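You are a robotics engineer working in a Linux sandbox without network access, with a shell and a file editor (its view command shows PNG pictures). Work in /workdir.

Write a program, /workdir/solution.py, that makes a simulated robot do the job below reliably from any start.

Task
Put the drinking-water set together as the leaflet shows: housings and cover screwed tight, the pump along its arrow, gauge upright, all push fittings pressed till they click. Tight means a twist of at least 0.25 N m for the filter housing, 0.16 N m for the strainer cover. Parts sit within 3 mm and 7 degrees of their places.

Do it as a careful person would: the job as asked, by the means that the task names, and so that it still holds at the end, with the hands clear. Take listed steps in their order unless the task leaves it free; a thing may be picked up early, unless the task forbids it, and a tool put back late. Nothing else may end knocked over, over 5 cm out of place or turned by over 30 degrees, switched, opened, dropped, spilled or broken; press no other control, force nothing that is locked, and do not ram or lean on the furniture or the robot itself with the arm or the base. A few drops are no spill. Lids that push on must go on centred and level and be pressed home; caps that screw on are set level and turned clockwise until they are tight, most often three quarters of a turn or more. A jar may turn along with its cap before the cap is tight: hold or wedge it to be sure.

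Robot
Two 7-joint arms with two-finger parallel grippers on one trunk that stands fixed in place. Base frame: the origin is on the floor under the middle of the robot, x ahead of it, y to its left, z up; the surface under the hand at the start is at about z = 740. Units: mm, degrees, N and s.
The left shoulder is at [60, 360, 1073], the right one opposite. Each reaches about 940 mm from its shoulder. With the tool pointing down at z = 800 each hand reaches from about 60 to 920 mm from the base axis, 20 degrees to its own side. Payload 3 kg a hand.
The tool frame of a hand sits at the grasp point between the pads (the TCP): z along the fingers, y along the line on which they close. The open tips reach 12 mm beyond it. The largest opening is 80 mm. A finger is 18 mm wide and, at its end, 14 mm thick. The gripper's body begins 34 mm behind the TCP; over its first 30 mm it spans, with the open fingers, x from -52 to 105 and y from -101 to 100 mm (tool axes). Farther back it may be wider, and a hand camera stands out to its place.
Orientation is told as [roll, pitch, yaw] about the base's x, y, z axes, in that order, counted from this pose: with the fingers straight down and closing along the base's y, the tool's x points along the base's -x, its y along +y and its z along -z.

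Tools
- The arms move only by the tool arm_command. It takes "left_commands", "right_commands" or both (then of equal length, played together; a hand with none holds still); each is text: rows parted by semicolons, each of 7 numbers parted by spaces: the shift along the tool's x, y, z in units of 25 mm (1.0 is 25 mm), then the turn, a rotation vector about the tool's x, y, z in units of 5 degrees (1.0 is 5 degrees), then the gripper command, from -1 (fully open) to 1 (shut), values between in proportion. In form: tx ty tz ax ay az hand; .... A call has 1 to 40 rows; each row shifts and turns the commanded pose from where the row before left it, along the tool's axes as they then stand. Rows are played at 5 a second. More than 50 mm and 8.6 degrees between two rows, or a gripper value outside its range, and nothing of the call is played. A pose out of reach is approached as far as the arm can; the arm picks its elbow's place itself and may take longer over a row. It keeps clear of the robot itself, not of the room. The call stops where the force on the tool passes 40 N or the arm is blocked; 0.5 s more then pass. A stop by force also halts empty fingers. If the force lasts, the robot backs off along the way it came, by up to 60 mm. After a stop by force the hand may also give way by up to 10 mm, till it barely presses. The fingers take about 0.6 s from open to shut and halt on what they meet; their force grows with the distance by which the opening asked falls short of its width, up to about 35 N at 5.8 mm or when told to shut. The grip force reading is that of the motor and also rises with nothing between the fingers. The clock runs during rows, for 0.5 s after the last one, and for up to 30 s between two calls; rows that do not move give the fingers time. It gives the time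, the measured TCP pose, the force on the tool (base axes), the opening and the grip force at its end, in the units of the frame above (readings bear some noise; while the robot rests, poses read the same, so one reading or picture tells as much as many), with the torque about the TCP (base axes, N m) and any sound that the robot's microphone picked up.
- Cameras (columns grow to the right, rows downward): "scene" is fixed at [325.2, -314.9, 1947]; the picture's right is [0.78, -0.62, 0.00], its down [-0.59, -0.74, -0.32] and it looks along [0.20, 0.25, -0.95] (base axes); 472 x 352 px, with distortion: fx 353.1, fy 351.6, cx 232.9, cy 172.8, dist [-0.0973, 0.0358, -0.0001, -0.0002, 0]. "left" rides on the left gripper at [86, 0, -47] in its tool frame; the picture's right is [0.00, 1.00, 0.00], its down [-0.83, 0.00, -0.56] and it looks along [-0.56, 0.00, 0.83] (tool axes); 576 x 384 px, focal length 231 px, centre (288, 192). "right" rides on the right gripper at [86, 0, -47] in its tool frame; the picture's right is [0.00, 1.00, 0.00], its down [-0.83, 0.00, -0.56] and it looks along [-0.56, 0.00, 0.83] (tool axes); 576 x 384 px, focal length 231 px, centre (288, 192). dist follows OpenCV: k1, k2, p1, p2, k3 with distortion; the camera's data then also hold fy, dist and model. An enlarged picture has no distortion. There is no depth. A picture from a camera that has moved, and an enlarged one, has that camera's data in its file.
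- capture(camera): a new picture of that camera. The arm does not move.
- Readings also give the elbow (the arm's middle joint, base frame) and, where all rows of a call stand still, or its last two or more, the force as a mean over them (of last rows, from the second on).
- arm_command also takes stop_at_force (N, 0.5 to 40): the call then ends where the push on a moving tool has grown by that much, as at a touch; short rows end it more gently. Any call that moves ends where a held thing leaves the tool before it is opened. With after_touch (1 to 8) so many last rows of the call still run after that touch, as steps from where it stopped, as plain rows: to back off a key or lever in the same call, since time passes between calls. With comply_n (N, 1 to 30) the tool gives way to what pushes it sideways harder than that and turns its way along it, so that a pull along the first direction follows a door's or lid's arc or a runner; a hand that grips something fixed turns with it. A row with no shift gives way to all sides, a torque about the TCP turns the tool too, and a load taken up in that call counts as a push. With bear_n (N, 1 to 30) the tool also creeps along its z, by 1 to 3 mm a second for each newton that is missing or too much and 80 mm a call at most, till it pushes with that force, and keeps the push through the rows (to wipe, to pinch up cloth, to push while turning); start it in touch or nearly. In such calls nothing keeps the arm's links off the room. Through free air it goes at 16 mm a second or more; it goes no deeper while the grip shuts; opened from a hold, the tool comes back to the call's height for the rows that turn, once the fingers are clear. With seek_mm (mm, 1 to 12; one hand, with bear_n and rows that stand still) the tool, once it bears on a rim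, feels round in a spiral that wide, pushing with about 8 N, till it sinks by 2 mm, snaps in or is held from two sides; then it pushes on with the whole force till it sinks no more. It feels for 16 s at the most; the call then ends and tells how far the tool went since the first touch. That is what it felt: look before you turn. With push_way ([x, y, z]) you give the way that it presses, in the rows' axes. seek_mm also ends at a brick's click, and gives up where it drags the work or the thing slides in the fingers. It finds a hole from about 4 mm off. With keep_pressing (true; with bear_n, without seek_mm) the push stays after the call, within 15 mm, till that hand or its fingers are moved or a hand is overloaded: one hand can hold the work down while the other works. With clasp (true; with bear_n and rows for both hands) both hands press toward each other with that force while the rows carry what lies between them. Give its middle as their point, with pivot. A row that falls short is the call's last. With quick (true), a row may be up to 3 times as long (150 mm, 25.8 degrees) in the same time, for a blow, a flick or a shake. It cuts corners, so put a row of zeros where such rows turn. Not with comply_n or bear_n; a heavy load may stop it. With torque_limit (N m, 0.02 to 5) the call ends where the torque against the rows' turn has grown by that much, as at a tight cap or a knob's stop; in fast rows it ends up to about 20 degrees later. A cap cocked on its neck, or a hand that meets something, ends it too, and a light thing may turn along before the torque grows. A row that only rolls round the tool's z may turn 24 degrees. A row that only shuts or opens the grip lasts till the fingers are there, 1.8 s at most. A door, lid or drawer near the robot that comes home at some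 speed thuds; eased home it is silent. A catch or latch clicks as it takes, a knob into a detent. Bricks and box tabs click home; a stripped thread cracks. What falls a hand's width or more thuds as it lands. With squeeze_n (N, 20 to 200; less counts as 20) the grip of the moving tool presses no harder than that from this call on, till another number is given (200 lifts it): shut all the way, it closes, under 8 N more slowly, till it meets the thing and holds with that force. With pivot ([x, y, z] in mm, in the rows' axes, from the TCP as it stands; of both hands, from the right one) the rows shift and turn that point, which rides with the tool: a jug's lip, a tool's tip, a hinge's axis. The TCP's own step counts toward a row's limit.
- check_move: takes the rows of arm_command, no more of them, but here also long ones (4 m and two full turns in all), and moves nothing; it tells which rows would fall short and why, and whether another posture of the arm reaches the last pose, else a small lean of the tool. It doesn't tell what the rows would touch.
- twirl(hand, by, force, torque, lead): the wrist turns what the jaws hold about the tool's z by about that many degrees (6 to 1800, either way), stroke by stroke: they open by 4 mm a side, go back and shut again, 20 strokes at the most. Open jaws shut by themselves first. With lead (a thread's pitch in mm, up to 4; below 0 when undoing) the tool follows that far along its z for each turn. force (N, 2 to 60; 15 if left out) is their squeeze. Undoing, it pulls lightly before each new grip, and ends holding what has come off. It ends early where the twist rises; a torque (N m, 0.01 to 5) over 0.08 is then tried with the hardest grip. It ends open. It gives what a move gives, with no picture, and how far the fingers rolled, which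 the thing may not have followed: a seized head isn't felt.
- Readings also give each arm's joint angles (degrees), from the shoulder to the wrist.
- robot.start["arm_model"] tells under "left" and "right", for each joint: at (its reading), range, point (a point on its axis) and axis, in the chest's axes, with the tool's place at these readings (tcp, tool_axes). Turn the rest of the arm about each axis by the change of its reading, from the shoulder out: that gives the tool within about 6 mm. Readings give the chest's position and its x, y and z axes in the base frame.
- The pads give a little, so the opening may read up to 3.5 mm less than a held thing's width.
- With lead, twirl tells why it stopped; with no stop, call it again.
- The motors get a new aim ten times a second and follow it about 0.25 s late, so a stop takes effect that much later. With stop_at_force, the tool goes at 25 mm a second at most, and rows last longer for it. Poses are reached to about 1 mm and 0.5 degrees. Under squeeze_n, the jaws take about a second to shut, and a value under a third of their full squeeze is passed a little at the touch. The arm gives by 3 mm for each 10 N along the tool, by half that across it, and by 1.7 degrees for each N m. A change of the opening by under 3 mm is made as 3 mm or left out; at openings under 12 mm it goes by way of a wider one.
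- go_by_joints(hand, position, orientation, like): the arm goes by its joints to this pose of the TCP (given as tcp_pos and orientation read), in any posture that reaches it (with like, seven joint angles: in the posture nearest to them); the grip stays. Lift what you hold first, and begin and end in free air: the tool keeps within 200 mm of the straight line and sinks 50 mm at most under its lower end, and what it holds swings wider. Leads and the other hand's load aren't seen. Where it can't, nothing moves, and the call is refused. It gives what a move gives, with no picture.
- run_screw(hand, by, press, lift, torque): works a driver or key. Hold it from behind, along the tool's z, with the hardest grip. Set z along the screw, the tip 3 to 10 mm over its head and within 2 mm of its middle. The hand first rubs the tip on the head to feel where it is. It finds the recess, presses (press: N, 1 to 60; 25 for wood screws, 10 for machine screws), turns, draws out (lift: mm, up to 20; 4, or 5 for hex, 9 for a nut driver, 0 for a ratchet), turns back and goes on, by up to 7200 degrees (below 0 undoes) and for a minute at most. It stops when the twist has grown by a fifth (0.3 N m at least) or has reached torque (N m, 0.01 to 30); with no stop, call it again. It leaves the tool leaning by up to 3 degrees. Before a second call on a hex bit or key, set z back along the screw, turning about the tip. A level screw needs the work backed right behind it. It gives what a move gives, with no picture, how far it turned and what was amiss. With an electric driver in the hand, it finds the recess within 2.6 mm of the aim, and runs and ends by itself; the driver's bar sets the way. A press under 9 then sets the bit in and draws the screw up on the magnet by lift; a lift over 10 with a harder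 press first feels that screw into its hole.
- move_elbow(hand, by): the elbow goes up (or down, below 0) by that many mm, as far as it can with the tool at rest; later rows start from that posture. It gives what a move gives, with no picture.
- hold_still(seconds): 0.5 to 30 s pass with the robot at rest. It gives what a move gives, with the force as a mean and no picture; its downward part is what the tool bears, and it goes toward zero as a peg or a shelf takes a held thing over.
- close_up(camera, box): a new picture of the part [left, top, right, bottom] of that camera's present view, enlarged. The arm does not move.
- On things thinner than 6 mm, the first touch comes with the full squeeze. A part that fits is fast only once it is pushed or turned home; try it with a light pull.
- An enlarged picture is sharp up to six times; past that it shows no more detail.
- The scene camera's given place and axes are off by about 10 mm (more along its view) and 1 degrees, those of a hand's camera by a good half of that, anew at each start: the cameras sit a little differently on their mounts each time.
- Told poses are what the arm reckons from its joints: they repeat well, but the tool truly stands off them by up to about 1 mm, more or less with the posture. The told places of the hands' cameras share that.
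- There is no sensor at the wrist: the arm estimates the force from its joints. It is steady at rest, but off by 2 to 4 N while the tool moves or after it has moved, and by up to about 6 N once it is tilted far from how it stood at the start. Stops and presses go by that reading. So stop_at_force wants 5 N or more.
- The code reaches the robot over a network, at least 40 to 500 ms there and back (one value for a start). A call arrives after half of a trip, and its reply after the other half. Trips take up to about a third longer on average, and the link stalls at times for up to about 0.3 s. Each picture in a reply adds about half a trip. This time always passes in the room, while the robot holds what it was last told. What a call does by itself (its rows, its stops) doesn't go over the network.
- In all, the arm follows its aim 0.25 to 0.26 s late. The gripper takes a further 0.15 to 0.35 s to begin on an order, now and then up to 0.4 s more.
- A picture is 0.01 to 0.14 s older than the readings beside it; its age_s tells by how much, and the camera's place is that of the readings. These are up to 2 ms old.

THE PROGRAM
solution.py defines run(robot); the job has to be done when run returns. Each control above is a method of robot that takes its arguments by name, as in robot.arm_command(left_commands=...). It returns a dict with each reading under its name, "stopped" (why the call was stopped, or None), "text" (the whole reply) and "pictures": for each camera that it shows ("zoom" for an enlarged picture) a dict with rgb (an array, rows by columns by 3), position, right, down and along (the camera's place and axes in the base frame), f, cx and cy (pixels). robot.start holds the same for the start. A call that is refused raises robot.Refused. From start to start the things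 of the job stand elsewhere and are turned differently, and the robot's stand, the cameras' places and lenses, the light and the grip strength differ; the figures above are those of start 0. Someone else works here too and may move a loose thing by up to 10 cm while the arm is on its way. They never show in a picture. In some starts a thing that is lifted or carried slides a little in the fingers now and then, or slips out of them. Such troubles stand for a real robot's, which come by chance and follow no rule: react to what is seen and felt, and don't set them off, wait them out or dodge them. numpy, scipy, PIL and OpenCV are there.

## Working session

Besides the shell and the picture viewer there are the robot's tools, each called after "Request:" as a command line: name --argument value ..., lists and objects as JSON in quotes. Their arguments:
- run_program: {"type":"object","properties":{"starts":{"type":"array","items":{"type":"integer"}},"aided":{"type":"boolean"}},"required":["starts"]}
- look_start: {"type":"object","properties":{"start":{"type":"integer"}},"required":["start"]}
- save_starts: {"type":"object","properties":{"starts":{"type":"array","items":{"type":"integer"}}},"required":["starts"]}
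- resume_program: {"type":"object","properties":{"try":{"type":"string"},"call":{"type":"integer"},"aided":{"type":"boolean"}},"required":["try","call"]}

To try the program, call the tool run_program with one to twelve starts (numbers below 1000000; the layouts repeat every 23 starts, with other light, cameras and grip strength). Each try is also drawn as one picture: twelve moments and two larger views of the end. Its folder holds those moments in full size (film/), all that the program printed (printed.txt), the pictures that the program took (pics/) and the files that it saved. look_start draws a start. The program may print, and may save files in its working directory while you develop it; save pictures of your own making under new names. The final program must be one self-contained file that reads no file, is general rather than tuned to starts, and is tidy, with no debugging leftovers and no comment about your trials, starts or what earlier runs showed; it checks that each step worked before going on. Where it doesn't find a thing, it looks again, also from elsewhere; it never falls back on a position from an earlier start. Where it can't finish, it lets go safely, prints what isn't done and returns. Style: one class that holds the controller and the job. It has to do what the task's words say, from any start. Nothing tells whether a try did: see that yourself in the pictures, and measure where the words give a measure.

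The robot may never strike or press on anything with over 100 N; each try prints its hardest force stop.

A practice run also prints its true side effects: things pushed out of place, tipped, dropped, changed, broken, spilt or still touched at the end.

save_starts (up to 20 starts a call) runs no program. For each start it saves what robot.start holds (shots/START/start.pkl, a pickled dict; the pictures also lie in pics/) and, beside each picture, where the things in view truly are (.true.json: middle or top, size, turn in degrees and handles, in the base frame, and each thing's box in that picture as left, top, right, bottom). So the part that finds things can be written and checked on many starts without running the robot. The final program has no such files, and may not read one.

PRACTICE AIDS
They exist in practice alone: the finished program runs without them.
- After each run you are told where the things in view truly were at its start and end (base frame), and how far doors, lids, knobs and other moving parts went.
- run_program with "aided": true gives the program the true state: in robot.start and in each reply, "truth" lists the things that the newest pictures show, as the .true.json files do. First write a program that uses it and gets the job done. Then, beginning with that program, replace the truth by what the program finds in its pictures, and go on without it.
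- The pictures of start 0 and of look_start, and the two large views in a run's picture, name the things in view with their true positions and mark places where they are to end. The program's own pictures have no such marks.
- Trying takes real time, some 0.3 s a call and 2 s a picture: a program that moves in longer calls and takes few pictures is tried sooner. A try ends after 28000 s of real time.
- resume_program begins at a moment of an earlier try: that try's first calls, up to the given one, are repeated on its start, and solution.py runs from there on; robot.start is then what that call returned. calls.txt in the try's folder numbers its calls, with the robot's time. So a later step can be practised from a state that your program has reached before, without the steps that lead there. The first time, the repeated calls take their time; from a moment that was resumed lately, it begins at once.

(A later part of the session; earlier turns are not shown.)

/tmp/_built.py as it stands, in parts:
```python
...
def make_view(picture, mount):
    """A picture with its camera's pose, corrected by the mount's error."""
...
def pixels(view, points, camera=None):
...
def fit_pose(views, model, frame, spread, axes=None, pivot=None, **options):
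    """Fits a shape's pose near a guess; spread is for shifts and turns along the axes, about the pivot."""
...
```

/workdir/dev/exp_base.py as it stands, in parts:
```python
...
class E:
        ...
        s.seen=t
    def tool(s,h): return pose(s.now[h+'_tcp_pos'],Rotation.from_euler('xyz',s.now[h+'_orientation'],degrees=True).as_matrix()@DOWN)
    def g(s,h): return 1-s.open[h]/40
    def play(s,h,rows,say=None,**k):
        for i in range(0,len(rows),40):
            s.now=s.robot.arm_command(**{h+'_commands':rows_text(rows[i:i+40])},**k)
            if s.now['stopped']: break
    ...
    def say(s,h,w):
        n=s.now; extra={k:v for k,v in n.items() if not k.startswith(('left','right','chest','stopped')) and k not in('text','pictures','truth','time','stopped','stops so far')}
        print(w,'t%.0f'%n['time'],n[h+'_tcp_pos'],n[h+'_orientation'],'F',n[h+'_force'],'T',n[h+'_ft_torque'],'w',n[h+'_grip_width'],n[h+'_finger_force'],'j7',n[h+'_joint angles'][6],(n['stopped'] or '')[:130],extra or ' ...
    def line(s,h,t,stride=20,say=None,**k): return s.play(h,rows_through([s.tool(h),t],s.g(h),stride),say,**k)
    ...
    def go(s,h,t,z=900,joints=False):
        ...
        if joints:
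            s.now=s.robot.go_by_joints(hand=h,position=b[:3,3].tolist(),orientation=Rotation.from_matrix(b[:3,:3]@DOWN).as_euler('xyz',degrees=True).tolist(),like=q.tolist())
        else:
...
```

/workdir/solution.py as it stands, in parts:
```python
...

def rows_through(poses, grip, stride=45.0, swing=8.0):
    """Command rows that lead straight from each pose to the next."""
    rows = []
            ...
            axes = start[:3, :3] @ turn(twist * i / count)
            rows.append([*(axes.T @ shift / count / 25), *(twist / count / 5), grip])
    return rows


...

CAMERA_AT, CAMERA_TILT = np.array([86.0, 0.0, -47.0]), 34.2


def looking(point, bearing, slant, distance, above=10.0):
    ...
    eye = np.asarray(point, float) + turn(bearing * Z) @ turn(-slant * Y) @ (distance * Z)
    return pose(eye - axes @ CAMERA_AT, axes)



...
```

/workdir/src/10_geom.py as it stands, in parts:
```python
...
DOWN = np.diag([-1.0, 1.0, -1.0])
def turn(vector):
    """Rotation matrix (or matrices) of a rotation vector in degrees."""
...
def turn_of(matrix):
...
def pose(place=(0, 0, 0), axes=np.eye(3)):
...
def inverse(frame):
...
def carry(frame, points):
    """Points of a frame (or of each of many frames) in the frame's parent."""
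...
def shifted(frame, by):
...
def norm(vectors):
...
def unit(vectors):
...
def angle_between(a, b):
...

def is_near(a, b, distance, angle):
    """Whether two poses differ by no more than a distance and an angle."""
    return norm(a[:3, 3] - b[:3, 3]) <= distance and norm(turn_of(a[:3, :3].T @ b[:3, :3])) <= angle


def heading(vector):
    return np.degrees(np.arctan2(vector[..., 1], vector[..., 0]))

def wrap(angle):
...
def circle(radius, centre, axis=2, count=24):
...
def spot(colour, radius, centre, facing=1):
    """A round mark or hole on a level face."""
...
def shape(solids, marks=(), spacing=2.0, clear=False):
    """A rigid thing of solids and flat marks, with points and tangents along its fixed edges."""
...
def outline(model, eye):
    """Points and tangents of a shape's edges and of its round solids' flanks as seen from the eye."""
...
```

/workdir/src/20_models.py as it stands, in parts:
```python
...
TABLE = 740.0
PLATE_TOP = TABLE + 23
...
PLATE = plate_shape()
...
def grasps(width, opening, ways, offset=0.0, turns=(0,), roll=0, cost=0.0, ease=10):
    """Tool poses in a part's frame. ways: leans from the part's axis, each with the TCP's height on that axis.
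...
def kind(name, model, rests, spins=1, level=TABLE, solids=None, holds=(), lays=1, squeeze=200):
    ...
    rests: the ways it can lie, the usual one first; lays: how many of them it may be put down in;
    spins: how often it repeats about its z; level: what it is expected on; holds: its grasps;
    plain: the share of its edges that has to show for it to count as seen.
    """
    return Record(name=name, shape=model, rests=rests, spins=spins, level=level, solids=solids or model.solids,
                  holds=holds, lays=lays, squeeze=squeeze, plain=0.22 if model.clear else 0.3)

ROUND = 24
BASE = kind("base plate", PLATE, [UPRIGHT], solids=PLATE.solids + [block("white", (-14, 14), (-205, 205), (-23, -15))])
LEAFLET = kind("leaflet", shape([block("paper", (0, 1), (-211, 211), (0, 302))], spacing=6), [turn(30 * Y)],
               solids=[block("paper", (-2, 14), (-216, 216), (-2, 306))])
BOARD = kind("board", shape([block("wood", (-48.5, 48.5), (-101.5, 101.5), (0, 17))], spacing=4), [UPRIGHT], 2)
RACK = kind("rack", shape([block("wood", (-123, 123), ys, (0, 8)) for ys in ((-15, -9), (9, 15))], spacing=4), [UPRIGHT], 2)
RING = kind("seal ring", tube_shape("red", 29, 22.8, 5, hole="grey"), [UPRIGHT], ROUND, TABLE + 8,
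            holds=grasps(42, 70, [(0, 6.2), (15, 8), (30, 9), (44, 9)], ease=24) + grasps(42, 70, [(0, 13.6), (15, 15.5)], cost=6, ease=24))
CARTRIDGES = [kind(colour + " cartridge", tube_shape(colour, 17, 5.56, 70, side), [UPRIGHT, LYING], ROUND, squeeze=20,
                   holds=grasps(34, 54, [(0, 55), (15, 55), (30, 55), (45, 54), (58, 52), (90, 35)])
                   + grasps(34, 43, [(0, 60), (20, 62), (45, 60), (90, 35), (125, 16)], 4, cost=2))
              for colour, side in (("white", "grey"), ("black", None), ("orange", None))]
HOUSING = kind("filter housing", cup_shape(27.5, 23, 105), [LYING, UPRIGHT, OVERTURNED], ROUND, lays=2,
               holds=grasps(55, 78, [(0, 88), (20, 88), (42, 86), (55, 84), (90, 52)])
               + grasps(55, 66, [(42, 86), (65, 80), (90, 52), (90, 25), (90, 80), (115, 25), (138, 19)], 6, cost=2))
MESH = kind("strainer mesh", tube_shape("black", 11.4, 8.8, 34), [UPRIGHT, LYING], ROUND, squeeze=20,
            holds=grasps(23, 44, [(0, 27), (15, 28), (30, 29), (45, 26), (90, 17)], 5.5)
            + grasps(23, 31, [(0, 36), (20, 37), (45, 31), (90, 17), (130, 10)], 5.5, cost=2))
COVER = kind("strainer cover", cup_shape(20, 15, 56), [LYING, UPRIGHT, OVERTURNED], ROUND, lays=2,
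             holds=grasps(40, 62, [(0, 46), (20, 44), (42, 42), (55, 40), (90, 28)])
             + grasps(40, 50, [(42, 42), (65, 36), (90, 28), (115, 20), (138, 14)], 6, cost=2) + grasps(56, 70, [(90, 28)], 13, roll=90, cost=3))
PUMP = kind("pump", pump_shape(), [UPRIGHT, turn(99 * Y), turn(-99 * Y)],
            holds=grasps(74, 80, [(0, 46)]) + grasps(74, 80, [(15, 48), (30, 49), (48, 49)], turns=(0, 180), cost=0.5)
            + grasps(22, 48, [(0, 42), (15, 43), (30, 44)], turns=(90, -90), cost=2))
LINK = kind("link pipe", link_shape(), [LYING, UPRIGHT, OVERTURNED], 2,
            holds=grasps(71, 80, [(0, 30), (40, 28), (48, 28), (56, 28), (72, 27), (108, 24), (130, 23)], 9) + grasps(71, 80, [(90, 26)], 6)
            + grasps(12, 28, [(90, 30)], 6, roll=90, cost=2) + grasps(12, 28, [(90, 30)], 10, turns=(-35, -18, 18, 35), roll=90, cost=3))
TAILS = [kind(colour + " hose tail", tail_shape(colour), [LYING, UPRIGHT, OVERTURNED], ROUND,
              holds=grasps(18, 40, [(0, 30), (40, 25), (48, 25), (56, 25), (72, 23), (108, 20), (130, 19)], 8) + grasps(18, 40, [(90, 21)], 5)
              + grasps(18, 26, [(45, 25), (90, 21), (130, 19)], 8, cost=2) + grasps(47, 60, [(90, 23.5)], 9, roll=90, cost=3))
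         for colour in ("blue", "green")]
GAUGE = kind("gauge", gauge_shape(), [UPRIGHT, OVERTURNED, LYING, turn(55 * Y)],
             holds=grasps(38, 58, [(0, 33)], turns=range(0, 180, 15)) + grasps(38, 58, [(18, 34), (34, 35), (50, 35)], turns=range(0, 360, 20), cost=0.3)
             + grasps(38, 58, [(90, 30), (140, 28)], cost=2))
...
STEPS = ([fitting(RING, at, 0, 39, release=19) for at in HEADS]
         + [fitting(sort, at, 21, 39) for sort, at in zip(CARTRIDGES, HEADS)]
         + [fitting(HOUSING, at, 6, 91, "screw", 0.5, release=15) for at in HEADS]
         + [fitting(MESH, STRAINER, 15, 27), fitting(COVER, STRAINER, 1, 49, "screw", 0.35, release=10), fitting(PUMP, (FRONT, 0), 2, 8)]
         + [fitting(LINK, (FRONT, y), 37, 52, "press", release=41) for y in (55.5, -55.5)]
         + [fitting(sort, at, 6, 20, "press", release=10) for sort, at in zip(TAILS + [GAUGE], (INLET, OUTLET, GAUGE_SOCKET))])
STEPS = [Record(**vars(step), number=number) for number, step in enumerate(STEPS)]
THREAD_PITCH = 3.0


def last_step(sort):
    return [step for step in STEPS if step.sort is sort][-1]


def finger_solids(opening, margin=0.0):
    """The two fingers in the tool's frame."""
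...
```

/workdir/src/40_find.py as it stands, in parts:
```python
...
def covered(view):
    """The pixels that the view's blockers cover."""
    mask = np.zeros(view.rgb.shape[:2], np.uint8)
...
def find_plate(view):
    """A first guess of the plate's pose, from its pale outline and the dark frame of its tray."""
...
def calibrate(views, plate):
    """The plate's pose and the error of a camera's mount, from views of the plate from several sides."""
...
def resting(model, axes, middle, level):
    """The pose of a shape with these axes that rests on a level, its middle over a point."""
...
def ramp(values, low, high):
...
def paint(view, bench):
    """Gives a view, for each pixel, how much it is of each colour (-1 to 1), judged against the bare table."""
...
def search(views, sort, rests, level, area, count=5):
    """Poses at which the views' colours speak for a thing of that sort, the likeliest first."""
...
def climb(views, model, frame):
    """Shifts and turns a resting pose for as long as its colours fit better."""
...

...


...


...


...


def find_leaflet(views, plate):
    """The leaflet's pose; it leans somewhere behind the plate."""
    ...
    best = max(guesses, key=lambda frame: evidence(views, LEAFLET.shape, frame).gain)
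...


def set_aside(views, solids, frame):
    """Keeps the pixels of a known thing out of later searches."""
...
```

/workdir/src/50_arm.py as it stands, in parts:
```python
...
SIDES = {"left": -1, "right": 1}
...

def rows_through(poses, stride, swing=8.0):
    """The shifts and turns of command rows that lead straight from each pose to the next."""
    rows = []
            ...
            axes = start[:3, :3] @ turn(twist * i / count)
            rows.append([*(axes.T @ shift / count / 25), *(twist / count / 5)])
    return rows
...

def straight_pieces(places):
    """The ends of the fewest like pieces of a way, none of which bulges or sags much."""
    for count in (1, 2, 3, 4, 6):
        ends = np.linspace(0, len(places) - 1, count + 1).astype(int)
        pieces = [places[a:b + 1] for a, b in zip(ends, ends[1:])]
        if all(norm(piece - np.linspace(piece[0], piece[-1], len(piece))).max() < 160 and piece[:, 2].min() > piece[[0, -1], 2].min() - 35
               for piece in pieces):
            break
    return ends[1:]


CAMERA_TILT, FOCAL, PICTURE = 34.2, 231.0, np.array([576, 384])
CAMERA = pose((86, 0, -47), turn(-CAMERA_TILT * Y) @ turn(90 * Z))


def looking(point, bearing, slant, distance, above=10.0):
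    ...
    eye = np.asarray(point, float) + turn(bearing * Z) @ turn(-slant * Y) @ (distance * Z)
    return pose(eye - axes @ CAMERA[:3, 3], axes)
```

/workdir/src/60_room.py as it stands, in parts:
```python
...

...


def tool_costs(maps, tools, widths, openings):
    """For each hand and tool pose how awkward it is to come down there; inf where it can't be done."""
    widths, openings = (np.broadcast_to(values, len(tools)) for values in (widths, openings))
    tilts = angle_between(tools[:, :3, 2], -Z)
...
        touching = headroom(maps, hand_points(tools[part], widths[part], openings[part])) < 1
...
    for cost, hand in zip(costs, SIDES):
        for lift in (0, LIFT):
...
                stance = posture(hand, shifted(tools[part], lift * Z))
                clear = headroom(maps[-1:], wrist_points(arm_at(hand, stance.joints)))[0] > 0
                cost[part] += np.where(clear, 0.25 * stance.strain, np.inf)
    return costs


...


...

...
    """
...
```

View /tmp/m.png

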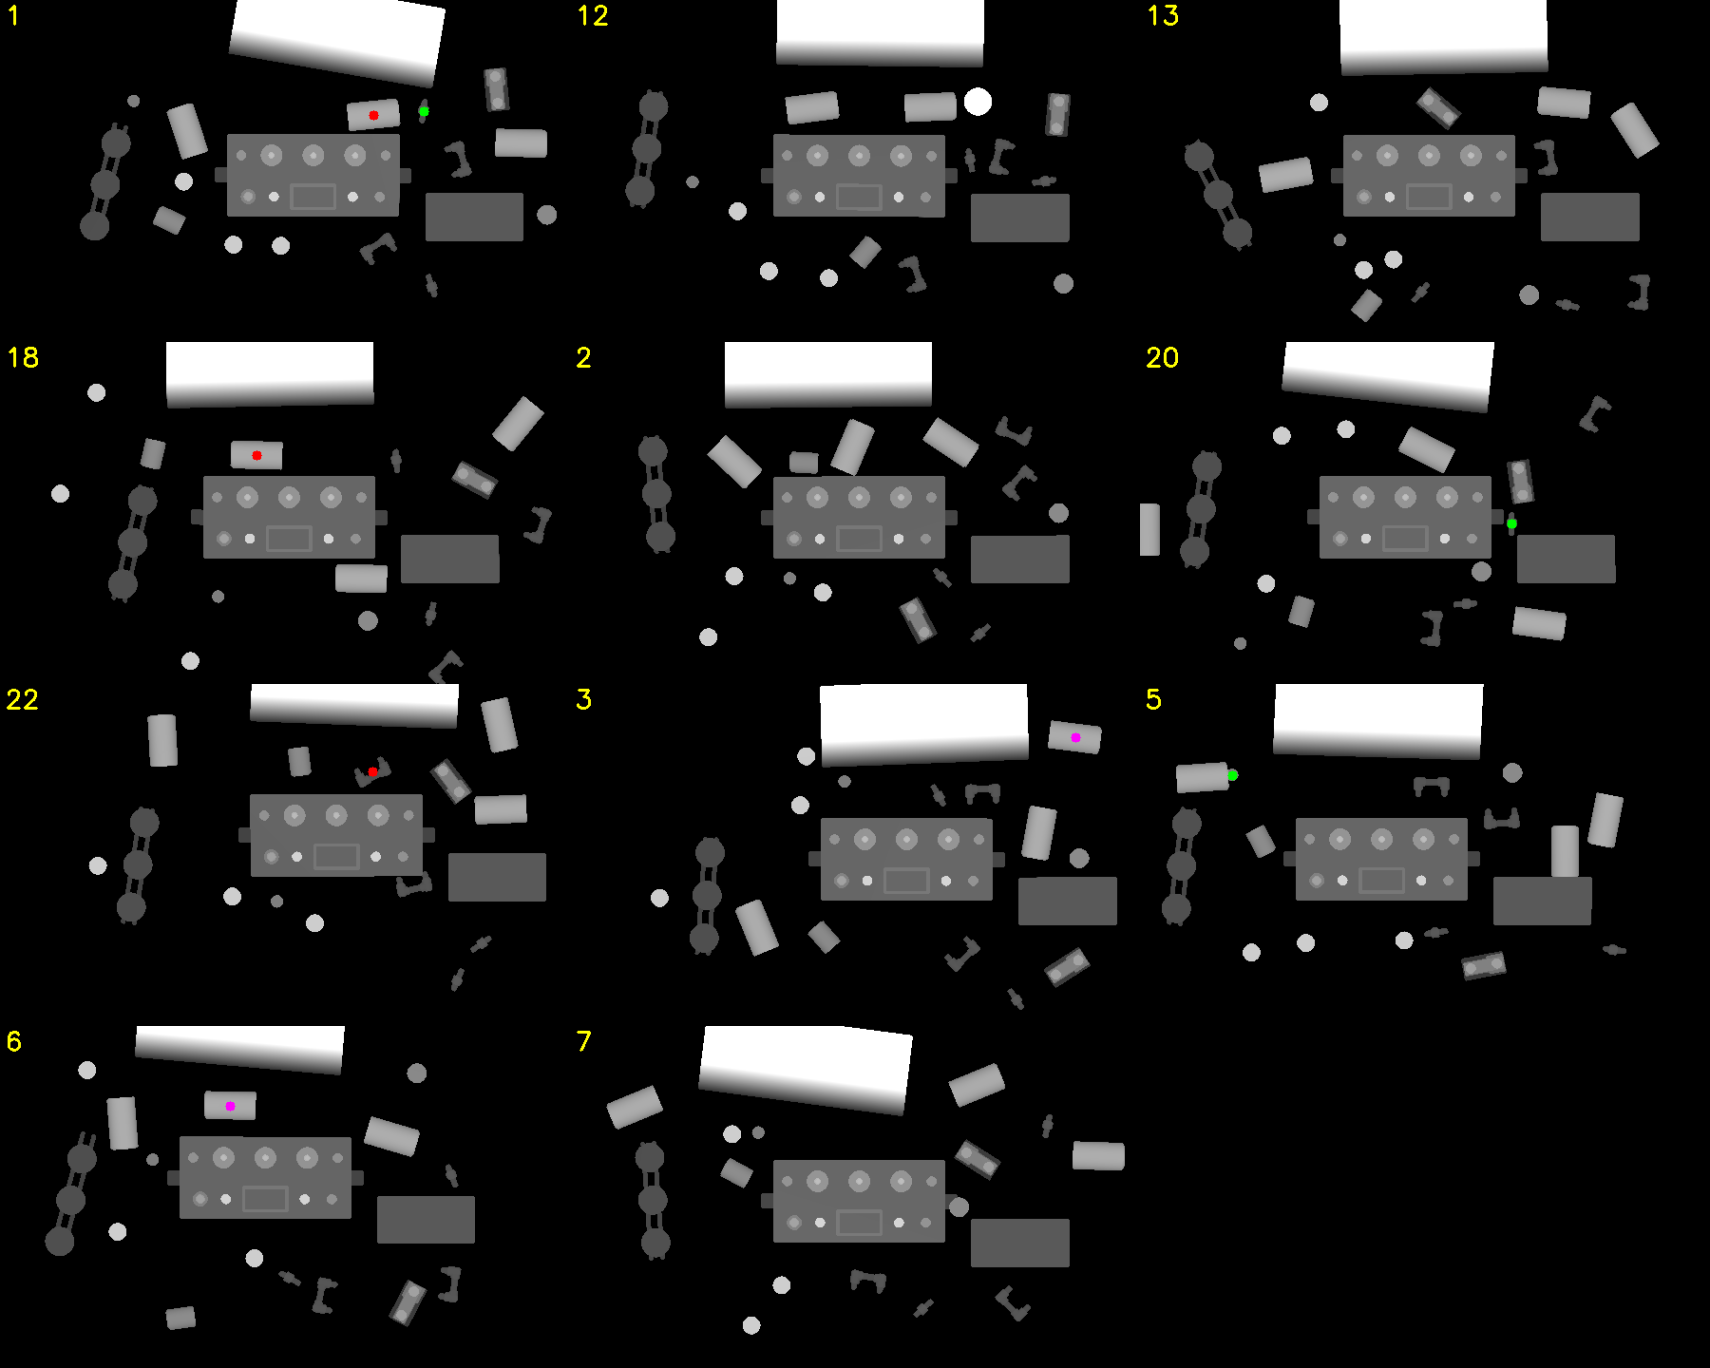

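```bash
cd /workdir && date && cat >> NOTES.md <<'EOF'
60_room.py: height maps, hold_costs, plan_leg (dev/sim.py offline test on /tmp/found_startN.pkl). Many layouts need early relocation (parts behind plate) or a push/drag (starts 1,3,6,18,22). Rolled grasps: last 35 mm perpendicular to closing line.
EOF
cat src/60_room.py | sed -n '1,30p' | head -5; python3 - <<'EOF'
s=open('/workdir/src/60_room.py').read()
old=s[s.index("def tool_costs("):]
new='''def backed_off(tools, distance=35.0):
    """Tool poses drawn back as steeply as the fingers can slide off what is between them."""
    return shifted(tools, distance * unit(Z - tools[..., 2:3, 1] * tools[..., :3, 1]))


def tool_costs(maps, tools, widths, openings):
    """For each hand and tool pose how awkward it is to come down there; inf where it can't be done."""
    widths, openings = (np.broadcast_to(values, len(tools)) for values in (widths, openings))
    tilts = angle_between(tools[:, :3, 2], -Z)
    distances = np.array([norm(tools[:, :3, 3] - HAND_LENGTH * tools[:, :3, 2] - shoulder) for shoulder in SHOULDERS.values()])
    costs = np.where(distances < 805, (tilts / 75) ** 2 + 6 * ramp(tilts, 50, 80), np.inf)
    for part in batches(np.isfinite(costs).any(0)):
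        touching = headroom(maps, hand_points(tools[part], widths[part], openings[part])) < 1
        costs[:, part] += np.where(touching.T, MARGIN_COSTS, 0).max(1)
    for part in batches(np.isfinite(costs).any(0) & (np.abs(tools[:, 2, 1]) > 0.1)):
        costs[:, part] += np.where(headroom(maps[:1], hand_points(backed_off(tools[part]), openings[part]))[0] < 1, np.inf, 0)
    for cost, hand in zip(costs, SIDES):
        for lift in (0, LIFT):
            for part in batches(np.isfinite(cost)):
                stance = posture(hand, shifted(tools[part], lift * Z))
                clear = headroom(maps[-1:], wrist_points(arm_at(hand, stance.joints)))[0] > 0
                cost[part] += np.where(clear, 0.25 * stance.strain, np.inf)
    return costs


def batches(chosen, size=1000):
    numbers = np.flatnonzero(chosen)
    return [numbers[first:first + size] for first in range(0, len(numbers), size)]


def plan_route(maps, hand, joints, tool, opening, load):
    """Joint readings along the lowest way by the joints to over a tool pose; None if no way is clear.

    The way begins over the tool's present place. load: the points of a held thing in the tool's frame.
    """
    start = arm_at(hand, joints).tool
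    levels = np.arange(min(start[2, 3], tool[2, 3]), 1150, 20.0)
    ends = [posture(hand, shifted(end, np.maximum(levels - end[2, 3], 0)[:, None] * Z), like)
            for end, like in ((start, joints), (tool, posture(hand, tool).joints))]
    for level, first, last, strain in zip(levels, ends[0].joints, ends[1].joints, ends[0].strain + ends[1].strain):
        path = np.linspace(joints if level <= start[2, 3] else first, last, 37)
        arm = arm_at(hand, path)
        points = np.concatenate([hand_points(arm.tool, opening), wrist_points(arm), carry(arm.tool, load)], 1)
        if np.isfinite(strain) and headroom(maps[-1:], points).min() > 12:
            return path
    return None


# ---------------------------------------------------------------- planning

def hold_costs(maps, sort, holds, frames, letting_go=False):
    """For a thing at each of the poses and each mode (a hand and a hold): the cost and the tool's pose."""
    spins = pose(axes=about(2, np.arange(sort.spins) * 360 / sort.spins))
    tools = frames[:, None, None] @ spins @ np.array([hold.frame for hold in holds])[:, None]
    slopes = np.abs(tools[..., 2, 1])
    usable = (slopes < (0.55 if len(frames) == 1 else 0.2)) & (tools[..., 2, 2] < -0.2)
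    widths, openings, extras = np.array([(hold.release - 9, hold.release, hold.cost) if letting_go else (hold.width, hold.opening, hold.cost)
                                         for hold in holds]).T[:, np.nonzero(usable)[1]]
    costs = np.full((len(SIDES),) + usable.shape, np.inf)
    costs[:, usable] = tool_costs(maps, tools[usable], widths, openings) + extras / 2 + 6 * slopes[usable]
    tools = np.take_along_axis(tools[None], costs.argmin(-1)[..., None, None, None], 3)[:, :, :, 0]
    return Record(costs=np.hstack(costs.min(-1)), tools=np.concatenate(tools, 1))


def pick_cost(others, thing):
    return hold_costs(height_maps(others), thing.sort, thing.sort.holds, thing.frame[None]).costs.min()


def lay_poses(maps, sort, count=12):
    """Poses in which a thing may be put down on the roomiest spots of the table."""
    room = cv2.distanceTransform(np.uint8(maps[0] <= TABLE), cv2.DIST_L2, 5)[::5, ::5] * MAP_CELL
    grid = MAP_CORNER + 5 * MAP_CELL * np.moveaxis(np.indices(room.shape), 0, -1)
    near = (grid[..., 0] > 380) & (np.min([norm(grid - shoulder[:2]) for shoulder in SHOULDERS.values()], 0) < 700) & (np.abs(grid[..., 1]) < 480)
    appeal = np.where(near & (room > min(sort.shape.reach, 45) + 22), np.minimum(room, 100) - 0.2 * norm(grid - (520, 0)), -np.inf)
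    frames = []
    while count and np.isfinite(appeal.max()):
        cell = np.unravel_index(appeal.argmax(), appeal.shape)
        for rest in sort.rests[:sort.lays]:
            repeats = len(sort.holds) // 20 + sort.spins if abs(rest[2, 2]) > 0.99 else 1
            frames += [resting(sort.shape, turn(yaw * Z) @ rest, grid[cell], TABLE) for yaw in np.arange(0, 360 / repeats, 30)]
        appeal[norm(grid - grid[cell]) < 80] = -np.inf
        count -= 1
    return np.array(frames).reshape(-1, 4, 4)


def plan_leg(others, sort, holds, starting, goal, lay=False):
    """The next carry on the cheapest way to the goal; None if there is no way.

    starting: what it costs to begin in each mode. With lay, this carry has to end on the table.
    """
    final = hold_costs(height_maps(others, filled=Record(sort=sort, frame=goal)), sort, holds, goal[None], letting_go=True)
    onward, direct = np.full(len(starting), np.inf), final.costs[0] + (np.inf if lay else 0)
    if (starting + direct).min() > starting.min() + LEG_COST:
        maps = height_maps(others)
        spots = lay_poses(maps, sort)
        laid = hold_costs(maps, sort, holds, spots)
        for _ in range(3 * bool(len(spots))):
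            remaining = (laid.costs + np.minimum(final.costs[0], onward)).min(1) + LEG_COST * (3 if sort is GAUGE else 1)
            onward = (laid.costs + remaining[:, None]).min(0)
    total = starting + np.minimum(direct, onward)
    mode = total.argmin()
    if not np.isfinite(total[mode]):
        return None
    hold, last = holds[mode % len(holds)], direct[mode] <= onward[mode]
    tool = final.tools[0, mode] if last else laid.tools[(laid.costs[:, mode] + remaining).argmin(), mode]
    return Record(cost=total[mode], mode=mode, hand=list(SIDES)[mode // len(holds)], hold=hold, last=last, target=tool @ inverse(hold.frame))


def pushers(middle, way, top):
    """Tool poses and openings for pushing a thing one way, each at many places along that way."""
    bearings = [heading(middle - shoulder) for shoulder in SHOULDERS.values()]
    leans = [np.eye(3)] + [turn(tilt * turn(bearing * Z) @ -Y) for bearing in bearings for tilt in (12, 22, 28, 40)]
    axes = np.array([lean @ turn((heading(way) + yaw) * Z) @ DOWN for lean in leans for yaw in range(0, 360, 90)])
    for opening in (0.0, 80.0):
        lowest = hand_points(pose(axes=axes), opening)[..., 2].min(1)
        for height in (2.5, (top - TABLE) / 2):
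            places = middle * (1, 1, 0) + (TABLE + height - lowest)[:, None, None] * Z + np.arange(-96, 50, 3.0)[:, None] * way
            yield from ((tools, opening) for tools in pose(places, axes[:, None]))


def plan_push(others, thing):
    """A straight push with the fingers that leaves a thing where it can be taken; None if there is none."""
    sort, middle, hull = thing.sort, carry(thing.frame, thing.sort.shape.middle), carry(thing.frame, thing.sort.shape.hull)
    maps, own, best = height_maps(others), height_maps([thing], floor=0)[:1], None
    body = carry(thing.frame, np.vstack([outline(sort.shape, 1e4 * axis)[0] for axis in (X, Y)]))
    body = body - 4 * unit((body - middle) * (1, 1, 0)) + 3 * Z
    distances = np.arange(10, 220, 10.0)
    for axis in thing.frame[:3, :3].T[np.abs(thing.frame[2, :3]) < 0.5]:
        rolls = sort.spins == ROUND and abs(axis @ thing.frame[:3, 2]) + abs(thing.frame[2, 2]) < 0.5
        for way in unit(np.outer((1, -1), axis * (1, 1, 0))):
            free = np.minimum.accumulate(headroom(maps[:1], body + distances[:, None, None] * way)[0]) > 0
            gains = np.array([pick_cost(others, Record(sort=sort, frame=shifted(thing.frame, distance * way))) + distance / 30 + 3 * rolls
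                              if clear and distance % 20 == 0 else np.inf for distance, clear in zip(distances, free)])
            if not np.isfinite(gains.min()):
                continue
            for tools, opening in pushers(middle, way, hull[:, 2].max()):
                gaps = headroom(own, hand_points(tools, opening))[0]
                starts = np.flatnonzero((np.minimum(gaps[:-7], gaps[1:-6]) > 0) & (gaps[2:-5] <= 0) & (gaps[7:] < -8))
                for start in tools[starts]:
                    path = shifted(start, np.append(0, distances + 7)[:, None] * way)
                    if headroom(maps[:1], hand_points(path[:1], opening)).min() < 1:
                        continue
                    totals = np.maximum.accumulate(tool_costs(maps, path, opening, opening), 1)[:, 1:] + gains + opening / 40
                    side, index = np.unravel_index(totals.argmin(), totals.shape)
                    if totals.min() < (best.cost if best else np.inf):
                        best = Record(cost=totals.min(), hand=list(SIDES)[side], opening=opening, tool=start, end=path[index + 1],
                                      target=shifted(thing.frame, distances[index] * way))
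    return best


'''
s=s.replace(old,new)
open('/workdir/src/60_room.py','w').write(s)

s=open('/workdir/src/40_find.py').read()
s=s.replace('''def find_leaflet(''','''def fit_part(views, sort, frame, spread, spans=(5, 2.5, 1.5), **options):
    return fit_pose(views, sort.shape, frame, spread, spans=spans, contrast=5 if sort.shape.clear else 12, **options)


def twins(sort, frame):
    """A pose and those that are easily taken for it."""
    middle = pose(sort.shape.middle)
    swap = X if sort.shape.clear else Z if sort is PUMP else None
    return [frame] + ([] if swap is None else [frame @ middle @ pose(axes=turn(180 * swap)) @ inverse(middle)])


def face_label(view, frame):
    """A gauge's pose, turned to where the blue label shows on its dial."""
    ring = np.array([circle(radius, (0, 0, 39), count=120) for radius in (11.5, 12.7, 14)])
    red, _, blue = cv2.remap(view.rgb, np.float32(pixels(view, carry(frame, ring))), None, cv2.INTER_LINEAR).mean(0).T
    blueness = np.maximum(blue - red - np.median(blue - red) - 10, 0) ** 2
    return frame @ pose(axes=turn(heading(-blueness @ ring[1]) * Z)) if blueness.sum() > 1000 else frame


def match(views, sort, rests, level, area):
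    """The pose that colours and edges speak for most, and whether it is beyond doubt; None if nothing fits."""
    hits = search(views, sort, rests, level, area)[:4]
    for hit in hits:
        fit = max((fit_part(views, sort, frame, (3, 3, 0.3, 0.2, 0.2, 5), (6, 3), guesses=100)
                   for frame in twins(sort, hit.frame)[:1 + sort.shape.clear]), key=lambda fit: fit.score)
        hit.frame, hit.score = fit.frame, fit.score
        hit.sure = hit.score > 0.2 and hit.share > 0.45 if sort.shape.clear else hit.score > 0.31
    return max(hits, key=lambda hit: hit.share + 1.5 * hit.score, default=None)


def find_leaflet(''')
s=s.replace("    return climb(views, LEAFLET.shape, best)\n","    return fit_part(views, LEAFLET, climb(views, LEAFLET.shape, best).frame, (6, 6, 0.1, 0.1, 0.1, 2), (12, 6, 3))\n")
open('/workdir/src/40_find.py','w').write(s)
EOF
cat > src/70_job.py <<'EOF'
# ---------------------------------------------------------------- the controller and the job

SEARCH_ORDER = [BOARD, RING, RING, RING, RACK, PUMP, *CARTRIDGES[1:], LINK, LINK, *TAILS, GAUGE, CARTRIDGES[0], MESH,
                HOUSING, HOUSING, HOUSING, COVER]
PARKS = {hand: pose((380, -520 * side, 1080), DOWN) for hand, side in SIDES.items()}


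class Assembler:
    """Works with one hand at a time while the other one is parked."""

    def __init__(self, robot):
        self.robot, self.now = robot, robot.start
        self.hand, self.held, self.clicks = None, None, 0
        self.openings = dict.fromkeys(SIDES, 80.0)
        self.mounts, self.plates = dict.fromkeys(SIDES, np.eye(4)), {}
        self.things, self.floor, self.bench = [], TABLE + 115, None

    # ------------------------------------------------------------ moving

    def call(self, control, **arguments):
        self.now = getattr(self.robot, control)(**arguments)
        self.clicks += "snap" in str(self.now.get("heard"))
        return self.now["stopped"]

    def read(self, name):
        return np.array(self.now[f"{self.hand}_{name}"])

    def tool(self):
        return pose(self.read("tcp_pos"), Rotation.from_euler("xyz", self.read("orientation"), degrees=True).as_matrix() @ DOWN)

    def play(self, rows, **options):
        """Plays rows of shifts and turns with the grip as it is; tells why they were stopped, if they were."""
        rows = [[*row, 1 - self.openings[self.hand] / 40] for row in rows]
        for first in range(0, len(rows), 40):
            if self.call("arm_command", **{self.hand + "_commands": rows_text(rows[first:first + 40])}, **options):
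                break
        return self.now["stopped"]

    def line(self, tool, stride=30.0, **options):
        return self.play(rows_through([self.tool(), tool], stride), **options)

    def settle(self, tool):
        for _ in range(3):
            if is_near(tool, self.tool(), 0.5, 0.35) or self.line(tool):
                break

    def jaws(self, opening, **options):
        if opening != self.openings[self.hand]:
            self.openings[self.hand] = opening
            self.play(np.zeros((2, 6)), **options)

    def use(self, hand):
        if self.hand not in (None, hand):
            self.go(PARKS[self.hand])
        self.hand = hand

    def others(self, thing=None):
        return [other for other in self.things if other is not thing and not other.lost]

    def go(self, tool, detour=True):
        """Takes the tool up, over everything and down to a pose."""
        load = carry(inverse(self.held.grip), self.held.thing.sort.shape.hull) if self.held else np.zeros((0, 3))
        maps = height_maps(self.others(self.held and self.held.thing), self.floor)
        path = plan_route(maps, self.hand, self.read("joint angles"), tool, self.openings[self.hand], load)
        if path is None or not self.follow(path):
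            if not detour:
                raise RuntimeError("there is no way for the arm")
            self.go(pose((480, -250 * SIDES[self.hand], 1080), DOWN), False)
            return self.go(tool, False)
        if not is_near(tool, self.tool(), 2, 1) and self.line(tool):
            raise RuntimeError("the hand met something")

    def follow(self, path):
        """Goes up to the start of a way and along it, in pieces that are nearly straight; tells whether it got there."""
        tools = arm_at(self.hand, path).tool
        rise = tools[0, 2, 3] - self.tool()[2, 3]
        if rise > 4 and self.line(shifted(self.tool(), rise * Z)):
            raise RuntimeError("the hand met something")
        for end in straight_pieces(tools[:, :3, 3]):
            angles = Rotation.from_matrix(tools[end, :3, :3] @ DOWN).as_euler("xyz", degrees=True)
            try:
                if self.call("go_by_joints", hand=self.hand, position=tools[end, :3, 3].tolist(), orientation=angles.tolist(), like=path[end].tolist()):
                    raise RuntimeError("the arm met something")
            except self.robot.Refused:
                return False
        return True

    def go_to_best(self, tools, opening, others, extras=0.0, above=0.0):
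        """Goes, with the hand that it suits best, over the easiest of the tool poses; gives its number."""
        costs = tool_costs(height_maps(others, self.floor), tools, opening, opening) + extras + self.change_costs()[:, None]
        if not np.isfinite(costs.min()):
            raise RuntimeError("there is no room for the hand")
        side, number = np.unravel_index(costs.argmin(), costs.shape)
        self.use(list(SIDES)[side])
        self.jaws(opening)
        self.go(shifted(tools[number], above * Z))
        return number

    def change_costs(self):
        return np.array([0.0 if hand == self.hand else 0.8 for hand in SIDES])

    # ------------------------------------------------------------ looking

    def view_of(self, picture):
        view = make_view(picture, self.mounts[self.hand])
        view.blockers = [(finger_solids(self.read("grip_width"), 1.5), self.tool())]
        return view

    def look(self):
        return self.view_of(self.robot.capture(camera=self.hand)["pictures"][self.hand])

    def zoom(self, point, reach, thing=None):
        """An enlarged view round a point, in which all other things count as hiding what lies behind them."""
        camera = self.tool() @ CAMERA @ self.mounts[self.hand]
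        half = np.clip(FOCAL * reach / norm(point - camera[:3, 3]), 32, PICTURE[1] / 2) * PICTURE / PICTURE[1]
        centre = np.clip(pixels(Record(camera=camera, f=FOCAL, centre=PICTURE / 2), point), half, PICTURE - half)
        box = [int(value) for value in np.r_[centre - half, centre + half]]
        view = self.view_of(self.robot.close_up(camera=self.hand, box=box)["pictures"]["zoom"])
        view.blockers += [(other.sort.solids, other.frame) for other in self.others(thing) if norm(other.frame[:3, 3] - point) < 300]
        return view

    def measure(self, thing, spread=(4, 4, 0.7, 0.3, 0.3, 5)):
        """Takes a close look at a resting thing and corrects its pose; tells whether it was there."""
        sort = thing.sort
        view = self.zoom(carry(thing.frame, sort.shape.middle), 1.25 * sort.shape.reach + 10, thing)
        fit = max((fit_part([view], sort, frame, spread) for frame in twins(sort, thing.frame)), key=lambda fit: fit.score)
        if sort is GAUGE:
            fit = fit_part([view], sort, face_label(view, fit.frame), spread)
        if fit.score > sort.plain:
            thing.frame = fit.frame
        return fit.score > sort.plain

    def sight_seat(self, view, step, held=None):
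        """Corrects where this hand takes the plate to be, from a view of a step's place."""
        blockers = [blocker for blocker in view.blockers if blocker[0] is not BASE.solids] + ([(held.sort.solids, held.frame)] if held else [])
        plate = self.plates[self.hand]
        fit = fit_pose([Record(**{**vars(view), "blockers": blockers})], PLATE, plate, (1.2, 1.2, 0.6, 0.05, 0.05, 0.1),
                       pivot=carry(plate, (*step.at, 20)), spans=(4, 2, 1.5), contrast=7.0, guesses=100)
        return fit.frame if fit.score > 0.3 else plate

    def overview(self, hand, middle):
        """Views of one side of the table, and of the plate from round about."""
        side, views = SIDES[hand], []
        self.use(hand)
        self.jaws(80.0)
        for point, bearing, slant, distance in (((500, middle[1] - 20 * side, TABLE), 10, 8, 390), ((500, middle[1] - 380 * side, TABLE), 0, 5, 420),
                                                ((800, middle[1] - 380 * side, TABLE), 0, 32, 470), ((820, middle[1] - 80 * side, TABLE), 12, 30, 440),
                                                (middle, -20, 48, 260), (middle, 70, 40, 270), (middle, 130, 20, 290)):
            tool = looking(point, bearing * side, slant, distance)
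            if np.isfinite(tool_costs(height_maps(self.others(), self.floor), tool[None], 80, 80)[list(SIDES).index(hand), 0]):
                self.go(tool)
                views.append(self.look())
        return views

    def look_round(self, point, count=2):
        """Views of a point from different sides."""
        ways = np.array([(bearing, slant, distance) for bearing in range(0, 360, 30) for slant in (10, 25, 40) for distance in (260, 360)], float)
        tools, extras, views = np.array([looking(point, *way) for way in ways]), ways[:, 1] / 30 + ways[:, 2] / 100, []
        for _ in range(count):
            number = self.go_to_best(tools, 80.0, self.others(), extras)
            extras = extras + 3 * ramp(np.abs(wrap(ways[:, 0] - ways[number, 0])), 90, 0)
            views.append(self.look())
        return views

    def prepare(self, views, thing=None):
        """Sorts the pixels of views by colour, leaving out the known things."""
        for view in views:
            view.blockers[1:] = [(other.sort.solids, other.frame) for other in self.others(thing) if other.sort in (BASE, LEAFLET, BOARD)]
            paint(view, self.bench)
        for other in self.others(thing):
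            if other.sort is not RACK or thing is None or thing.sort is not RING:
                set_aside(views, other.sort.solids, other.frame)
        return views

    def survey(self):
        """Finds the plate, gauges both cameras on it and finds everything else."""
        for hand in SIDES:
            self.use(hand)
        for point in ((560, -60, TABLE), (640, -200, TABLE), (640, 100, TABLE)):
            self.go(looking(point, 10, 10, 400))
            view = self.look()
            found = fit_pose([view], PLATE, find_plate(view), (10, 10, 6, 0.7, 0.7, 1.2), spans=(20, 10, 5, 3), guesses=1500)
            if found.score > 0.42:
                break
        else:
            raise RuntimeError("the base plate wasn't found")
        plate, views = pose(np.append(found.frame[:2, 3], PLATE_TOP), turn(heading(found.frame[:3, 0]) * Z)), []
        for hand in ("right", "left"):
            own = self.overview(hand, plate[:3, 3])
            gauged = calibrate(own, plate)
            if gauged is None:
                raise RuntimeError("the base plate can't be measured")
            self.mounts[hand], self.plates[hand] = gauged.mount, gauged.plate
            for view in own:
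                view.camera = view.told @ gauged.mount
            views += own[:4]
        self.bench = plate[:2, 3] + np.array([(-410, -690), (420, 690)])
        self.note(BASE, self.plates["right"])
        self.note(LEAFLET, find_leaflet(self.prepare(views), plate).frame)
        self.prepare(views)
        for sort in SEARCH_ORDER:
            hit = match(views, sort, sort.rests[:1 + sort.shape.clear], sort.level, self.bench)
            if hit and not hit.sure:
                views += self.prepare(self.look_round(hit.frame[:3, 3]))
            if not (hit and hit.sure):
                hit = match(views, sort, sort.rests, sort.level, self.bench)
            self.note(sort, hit.frame if hit and hit.sure else None)
            if hit and hit.sure:
                set_aside(views, sort.solids, hit.frame)
        self.floor = TABLE

    def note(self, sort, frame):
        self.things.append(Record(sort=sort, frame=frame, lost=frame is None, loose=bool(sort.holds), doubts=np.zeros(2 * len(sort.holds))))

    def seek(self, thing):
        """Looks for a thing that isn't where it was expected: first near by, then all over the table."""
        print(f"looking for the {thing.sort.name}")
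        thing.lost, self.floor, views = True, TABLE + 115, []
        try:
            for attempt in range(thing.frame is None, 3):
                if attempt:
                    hand = sorted(SIDES, key=lambda hand: thing.frame is None or norm(thing.frame[:3, 3] - SHOULDERS[hand]))[attempt - 1]
                    views += self.prepare(self.overview(hand, self.plates[hand][:3, 3]), thing)
                else:
                    views += self.prepare(self.look_round(np.append(thing.frame[:2, 3], TABLE)), thing)
                hits = [match(views, thing.sort, thing.sort.rests, level, self.bench) for level in {thing.sort.level, TABLE}]
                hit = max((hit for hit in hits if hit and hit.sure), key=lambda hit: hit.score, default=None)
                if hit:
                    thing.frame, thing.lost = hit.frame, False
                    return
        finally:
            self.floor = TABLE

    # ------------------------------------------------------------ deciding

    def goal_of(self, step, height=None, plate=None):
        return (self.plates["right"] if plate is None else plate) @ pose((*step.at, step.release if height is None else height))

    def built_before(self, step):
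        """The parts that will stand on the plate by the time of a step."""
        return [Record(sort=earlier.sort, frame=self.goal_of(earlier, earlier.seat)) for earlier in STEPS[:STEPS.index(step)]]

    def leg_for(self, thing, step, others, lay=False):
        sort = thing.sort
        start = hold_costs(height_maps(others), sort, sort.holds, thing.frame[None])
        starting = start.costs[0] + thing.doubts + np.repeat(self.change_costs(), len(sort.holds))
        leg = plan_leg(others + self.built_before(step) * lay, sort, sort.holds, starting, self.goal_of(step), lay)
        return leg and Record(**vars(leg), thing=thing, step=step, tool=start.tools[0, leg.mode], act=self.bring)

    def move_for(self, thing, step, others, lay=False):
        """A carry for a thing, or else a push after which it can be taken."""
        leg = self.leg_for(thing, step, others, lay)
        if leg or np.isfinite(pick_cost(others, thing)):
            return leg
        push = plan_push(others, thing)
        return push and Record(**vars(push), thing=thing, last=False, act=self.shove)

    def next_move(self, things, step, lay=False):
        """The best next move for any of the like things, or one that takes a neighbour out of their way."""
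        legs = [self.leg_for(thing, step, self.others(thing), lay) for thing in things]
        if any(legs):
            return min(filter(None, legs), key=lambda leg: leg.cost)
        for thing in things:
            others, places = self.others(thing), np.array([thing.frame[:3, 3], self.goal_of(step)[:3, 3]])
            near = sorted((other for other in others if other.loose), key=lambda other: norm(other.frame[:3, 3] - places).min())[:4]
            for plan in (self.leg_for, self.move_for):
                for gone in [[]] + [[other] for other in near] + [near]:
                    move = plan(thing, step, [other for other in others if not any(other is one for one in gone)], lay)
                    if move and not gone:
                        return move
                    for other in gone if move else ():
                        aside = self.leg_for(other, last_step(other.sort), self.others(other), lay=True)
                        if aside:
                            return aside
        return None

    # ------------------------------------------------------------ handling

    def approach(self, move, opening):
        """Comes over a thing and checks on it; gives the tool's pose for the move, or None if it has to be planned anew."""
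        thing, expected = move.thing, move.thing.frame
        self.use(move.hand)
        self.jaws(opening)
        self.go(shifted(backed_off(move.tool), 35 * Z))
        if not self.measure(thing):
            self.seek(thing)
        elif is_near(expected, thing.frame, 5, 7):
            return thing.frame @ inverse(expected) @ move.tool
        return None

    def shove(self, push):
        tool = self.approach(push, push.opening)
        if tool is not None:
            tool = pose(np.append(tool[:2, 3], push.tool[2, 3]), push.tool[:3, :3])
            self.line(shifted(tool, 60 * Z))
            self.line(tool, 5, stop_at_force=10)
            if self.tool()[2, 3] < tool[2, 3] + 3:
                way = push.end[:3, 3] - push.tool[:3, 3]
                self.line(shifted(self.tool(), way), 4, stop_at_force=14)
                self.line(shifted(self.tool(), -4 * unit(way)))
                push.thing.frame = push.target
            self.line(shifted(self.tool(), 70 * Z))
            self.seek(push.thing)

    def take(self, leg):
        """Picks a thing up; tells whether it is held."""
        thing, hold = leg.thing, leg.hold
        tool = self.approach(leg, hold.opening)
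        if tool is None:
            return False
        self.line(backed_off(tool))
        self.settle(backed_off(tool))
        for _ in range(2):
            if not self.line(tool, 5, stop_at_force=9):
                self.settle(tool)
                break
        if is_near(tool, self.tool(), 3, 3):
            self.jaws(hold.width if thing.sort is RING else 0.0, squeeze_n=thing.sort.squeeze)
            if abs(self.read("grip_width") - hold.width + 1) < 4.5:
                grip = inverse(thing.frame) @ tool @ pose((inverse(tool) @ self.tool())[:3, 3] * (1, 0, 1))
                self.held = Record(thing=thing, grip=grip, width=self.read("grip_width"))
                self.line(backed_off(self.tool(), 15), 5)
                return True
            self.jaws(hold.opening)
        thing.doubts[leg.mode] += 3
        self.line(backed_off(self.tool()))
        return False

    def check_hold(self, reach):
        """Corrects how the held thing sits in the fingers; gives the view, or None if the thing is gone."""
        thing, tool = self.held.thing, self.tool()
        sort, thing.frame = thing.sort, tool @ inverse(self.held.grip)
        if self.read("grip_width") < self.held.width - 6:
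            return None
        view = self.zoom(carry(thing.frame, sort.shape.middle) - reach / 2 * Z, 1.15 * sort.shape.reach + reach / 2 + 8, thing)
        firm, slid = (fit_part([view], sort, thing.frame, spread, spans, axes=tool[:3, :3], pivot=tool[:3, 3], guesses=guesses)
                      for spread, spans, guesses in (((1.2, 0.7, 1.2, 0.5, 1, 0.5), (3, 2, 1.5), 100), ((6, 0.7, 6, 1, 8, 1), (14, 6, 3, 1.5), 2000)))
        fit = slid if slid.score > firm.score + 0.06 else firm
        if fit.score > sort.plain:
            thing.frame, self.held.grip = fit.frame, inverse(fit.frame) @ tool
        return view if fit.score > sort.plain or sort is not RING else None

    def replan_held(self, leg, lay):
        sort = leg.thing.sort
        holds = [Record(**{**vars(leg.hold), "frame": self.held.grip})] + sort.holds
        starting = np.where(np.arange(2 * len(holds)) == len(holds) * list(SIDES).index(self.hand), 0, np.inf)
        new = plan_leg(self.others(leg.thing), sort, holds, starting, self.goal_of(leg.step), lay)
        if new is None:
            raise RuntimeError(f"the {sort.name} sits badly in the fingers")
        leg.hold, leg.last, leg.target = new.hold, new.last, new.target

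    def bring(self, leg):
        """Carries a thing to its place or to a spot on the table; tells whether it is at its place."""
        thing, step, misses = leg.thing, leg.step, 0
        if not self.take(leg):
            return False
        for _ in range(8):
            hover = step.entry + 8 - step.release if leg.last else 20
            self.go(shifted(leg.target @ self.held.grip, hover * Z))
            view = self.check_hold(25)
            if view is None:
                print(f"the {thing.sort.name} has slipped out")
                self.held = None
                self.seek(thing)
                return False
            if not is_near(leg.hold.frame, spun_like(self.held.grip, leg.hold.frame, thing.sort), 5, 5):
                self.replan_held(leg, not leg.last)
                continue
            target = leg.target
            if leg.last:
                target = self.sight_seat(view, step, thing) @ inverse(self.plates["right"]) @ target
            if self.lower(target @ self.held.grip, hover, misses) or not leg.last:
                self.let_go(leg.hold.release)
                thing.frame = target
                return leg.last and self.is_seated(thing, step)
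            self.line(shifted(target @ self.held.grip, hover * Z), 8)
            misses += 1
            if misses == 3:
                thing.doubts[leg.mode] += 6
                self.replan_held(leg, True)
        raise RuntimeError(f"the {thing.sort.name} can't be put down")

    def lower(self, tool, hover, feel):
        """Sets the held thing straight down; with feel, it feels round for the way in. Tells whether it got down."""
        self.settle(shifted(tool, hover * Z))
        if hover > 40 and not self.line(shifted(tool, 14 * Z), 4, stop_at_force=8):
            self.settle(shifted(tool, 14 * Z))
        for attempt in range(2):
            if attempt and feel:
                self.play(np.zeros((2, 6)), bear_n=8, seek_mm=4, push_way=(-self.tool()[2, :3]).tolist())
            self.line(shifted(self.tool(), (tool[2, 3] - 3 - self.tool()[2, 3]) * Z), 2, stop_at_force=7)
            if self.tool()[2, 3] < tool[2, 3] + 3:
                return True
        return False

    def let_go(self, opening):
        self.jaws(opening)
        self.held = None
        self.line(backed_off(self.tool()), 12)
        self.line(shifted(self.tool(), 25 * Z))

    def is_seated(self, thing, step):
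        """Looks whether a part that was let go sits at its place."""
        if step.finish == "screw":
            return True
        thing.frame = seat = shifted(thing.frame, (step.seat + (step.finish == "press") - step.release) * Z)
        if not self.measure(thing, (1.5, 1.5, 1.5, 1, 1, 2)):
            self.seek(thing)
            return False
        return is_near(seat, spun_like(thing.frame, seat, thing.sort), 4, 5)

    def screw(self, thing, step):
        """Turns a housing or the cover down, stroke by stroke, till it is tight; tells whether it is."""
        hold = thing.sort.holds[0]
        opening, yaws = hold.width + 18.0, np.arange(0, 360, 10)
        tools = self.goal_of(step, step.seat) @ pose(axes=about(2, yaws)) @ hold.frame
        free = headroom(height_maps(self.others(thing), filled=thing)[:1], hand_points(tools, opening))[0] > 0
        arcs = np.array([np.abs(wrap(yaws[~free] - yaw)).min(initial=110) - 10 for yaw in yaws])
        seventh = np.array([posture(hand, tools).joints[:, 6] for hand in SIDES])
        arcs = np.minimum(arcs, np.minimum(seventh - LIMITS[0, 6], LIMITS[1, 6] - seventh) - 35)
        number = self.go_to_best(tools, opening, self.others(thing), np.where(arcs >= 20, -arcs / 15, np.inf), above=55)
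        arc = arcs[list(SIDES).index(self.hand), number]
        plate = self.sight_seat(self.zoom(carry(self.plates[self.hand], (*step.at, 20)), 110, thing), step, thing)
        start = shifted(plate @ inverse(self.plates["right"]) @ tools[number] @ pose(axes=turn(-arc * Z)), (step.release - step.seat) * Z)
        self.line(shifted(start, 40 * Z))
        self.line(start, 5, stop_at_force=9)
        turned = 0.0
        while turned < 1900 and is_near(start, self.tool(), 4, 3):
            self.settle(start)
            stopped = self.call("twirl", hand=self.hand, by=float(2 * arc), force=30, torque=step.torque, lead=THREAD_PITCH)
            turned += self.now.get("fingers rolled", 0)
            self.openings[self.hand] = float(self.read("grip_width"))
            if stopped:
                break
            start[2, 3] = max(tools[0, 2, 3], start[2, 3] - THREAD_PITCH * arc / 180)
            self.play(np.tile([0, 0, 0, 0, 0, -2 * arc / 50], (10, 1)))
            self.line(start)
        tight = "torque asked" in str(self.now["stopped"]) and turned > 700
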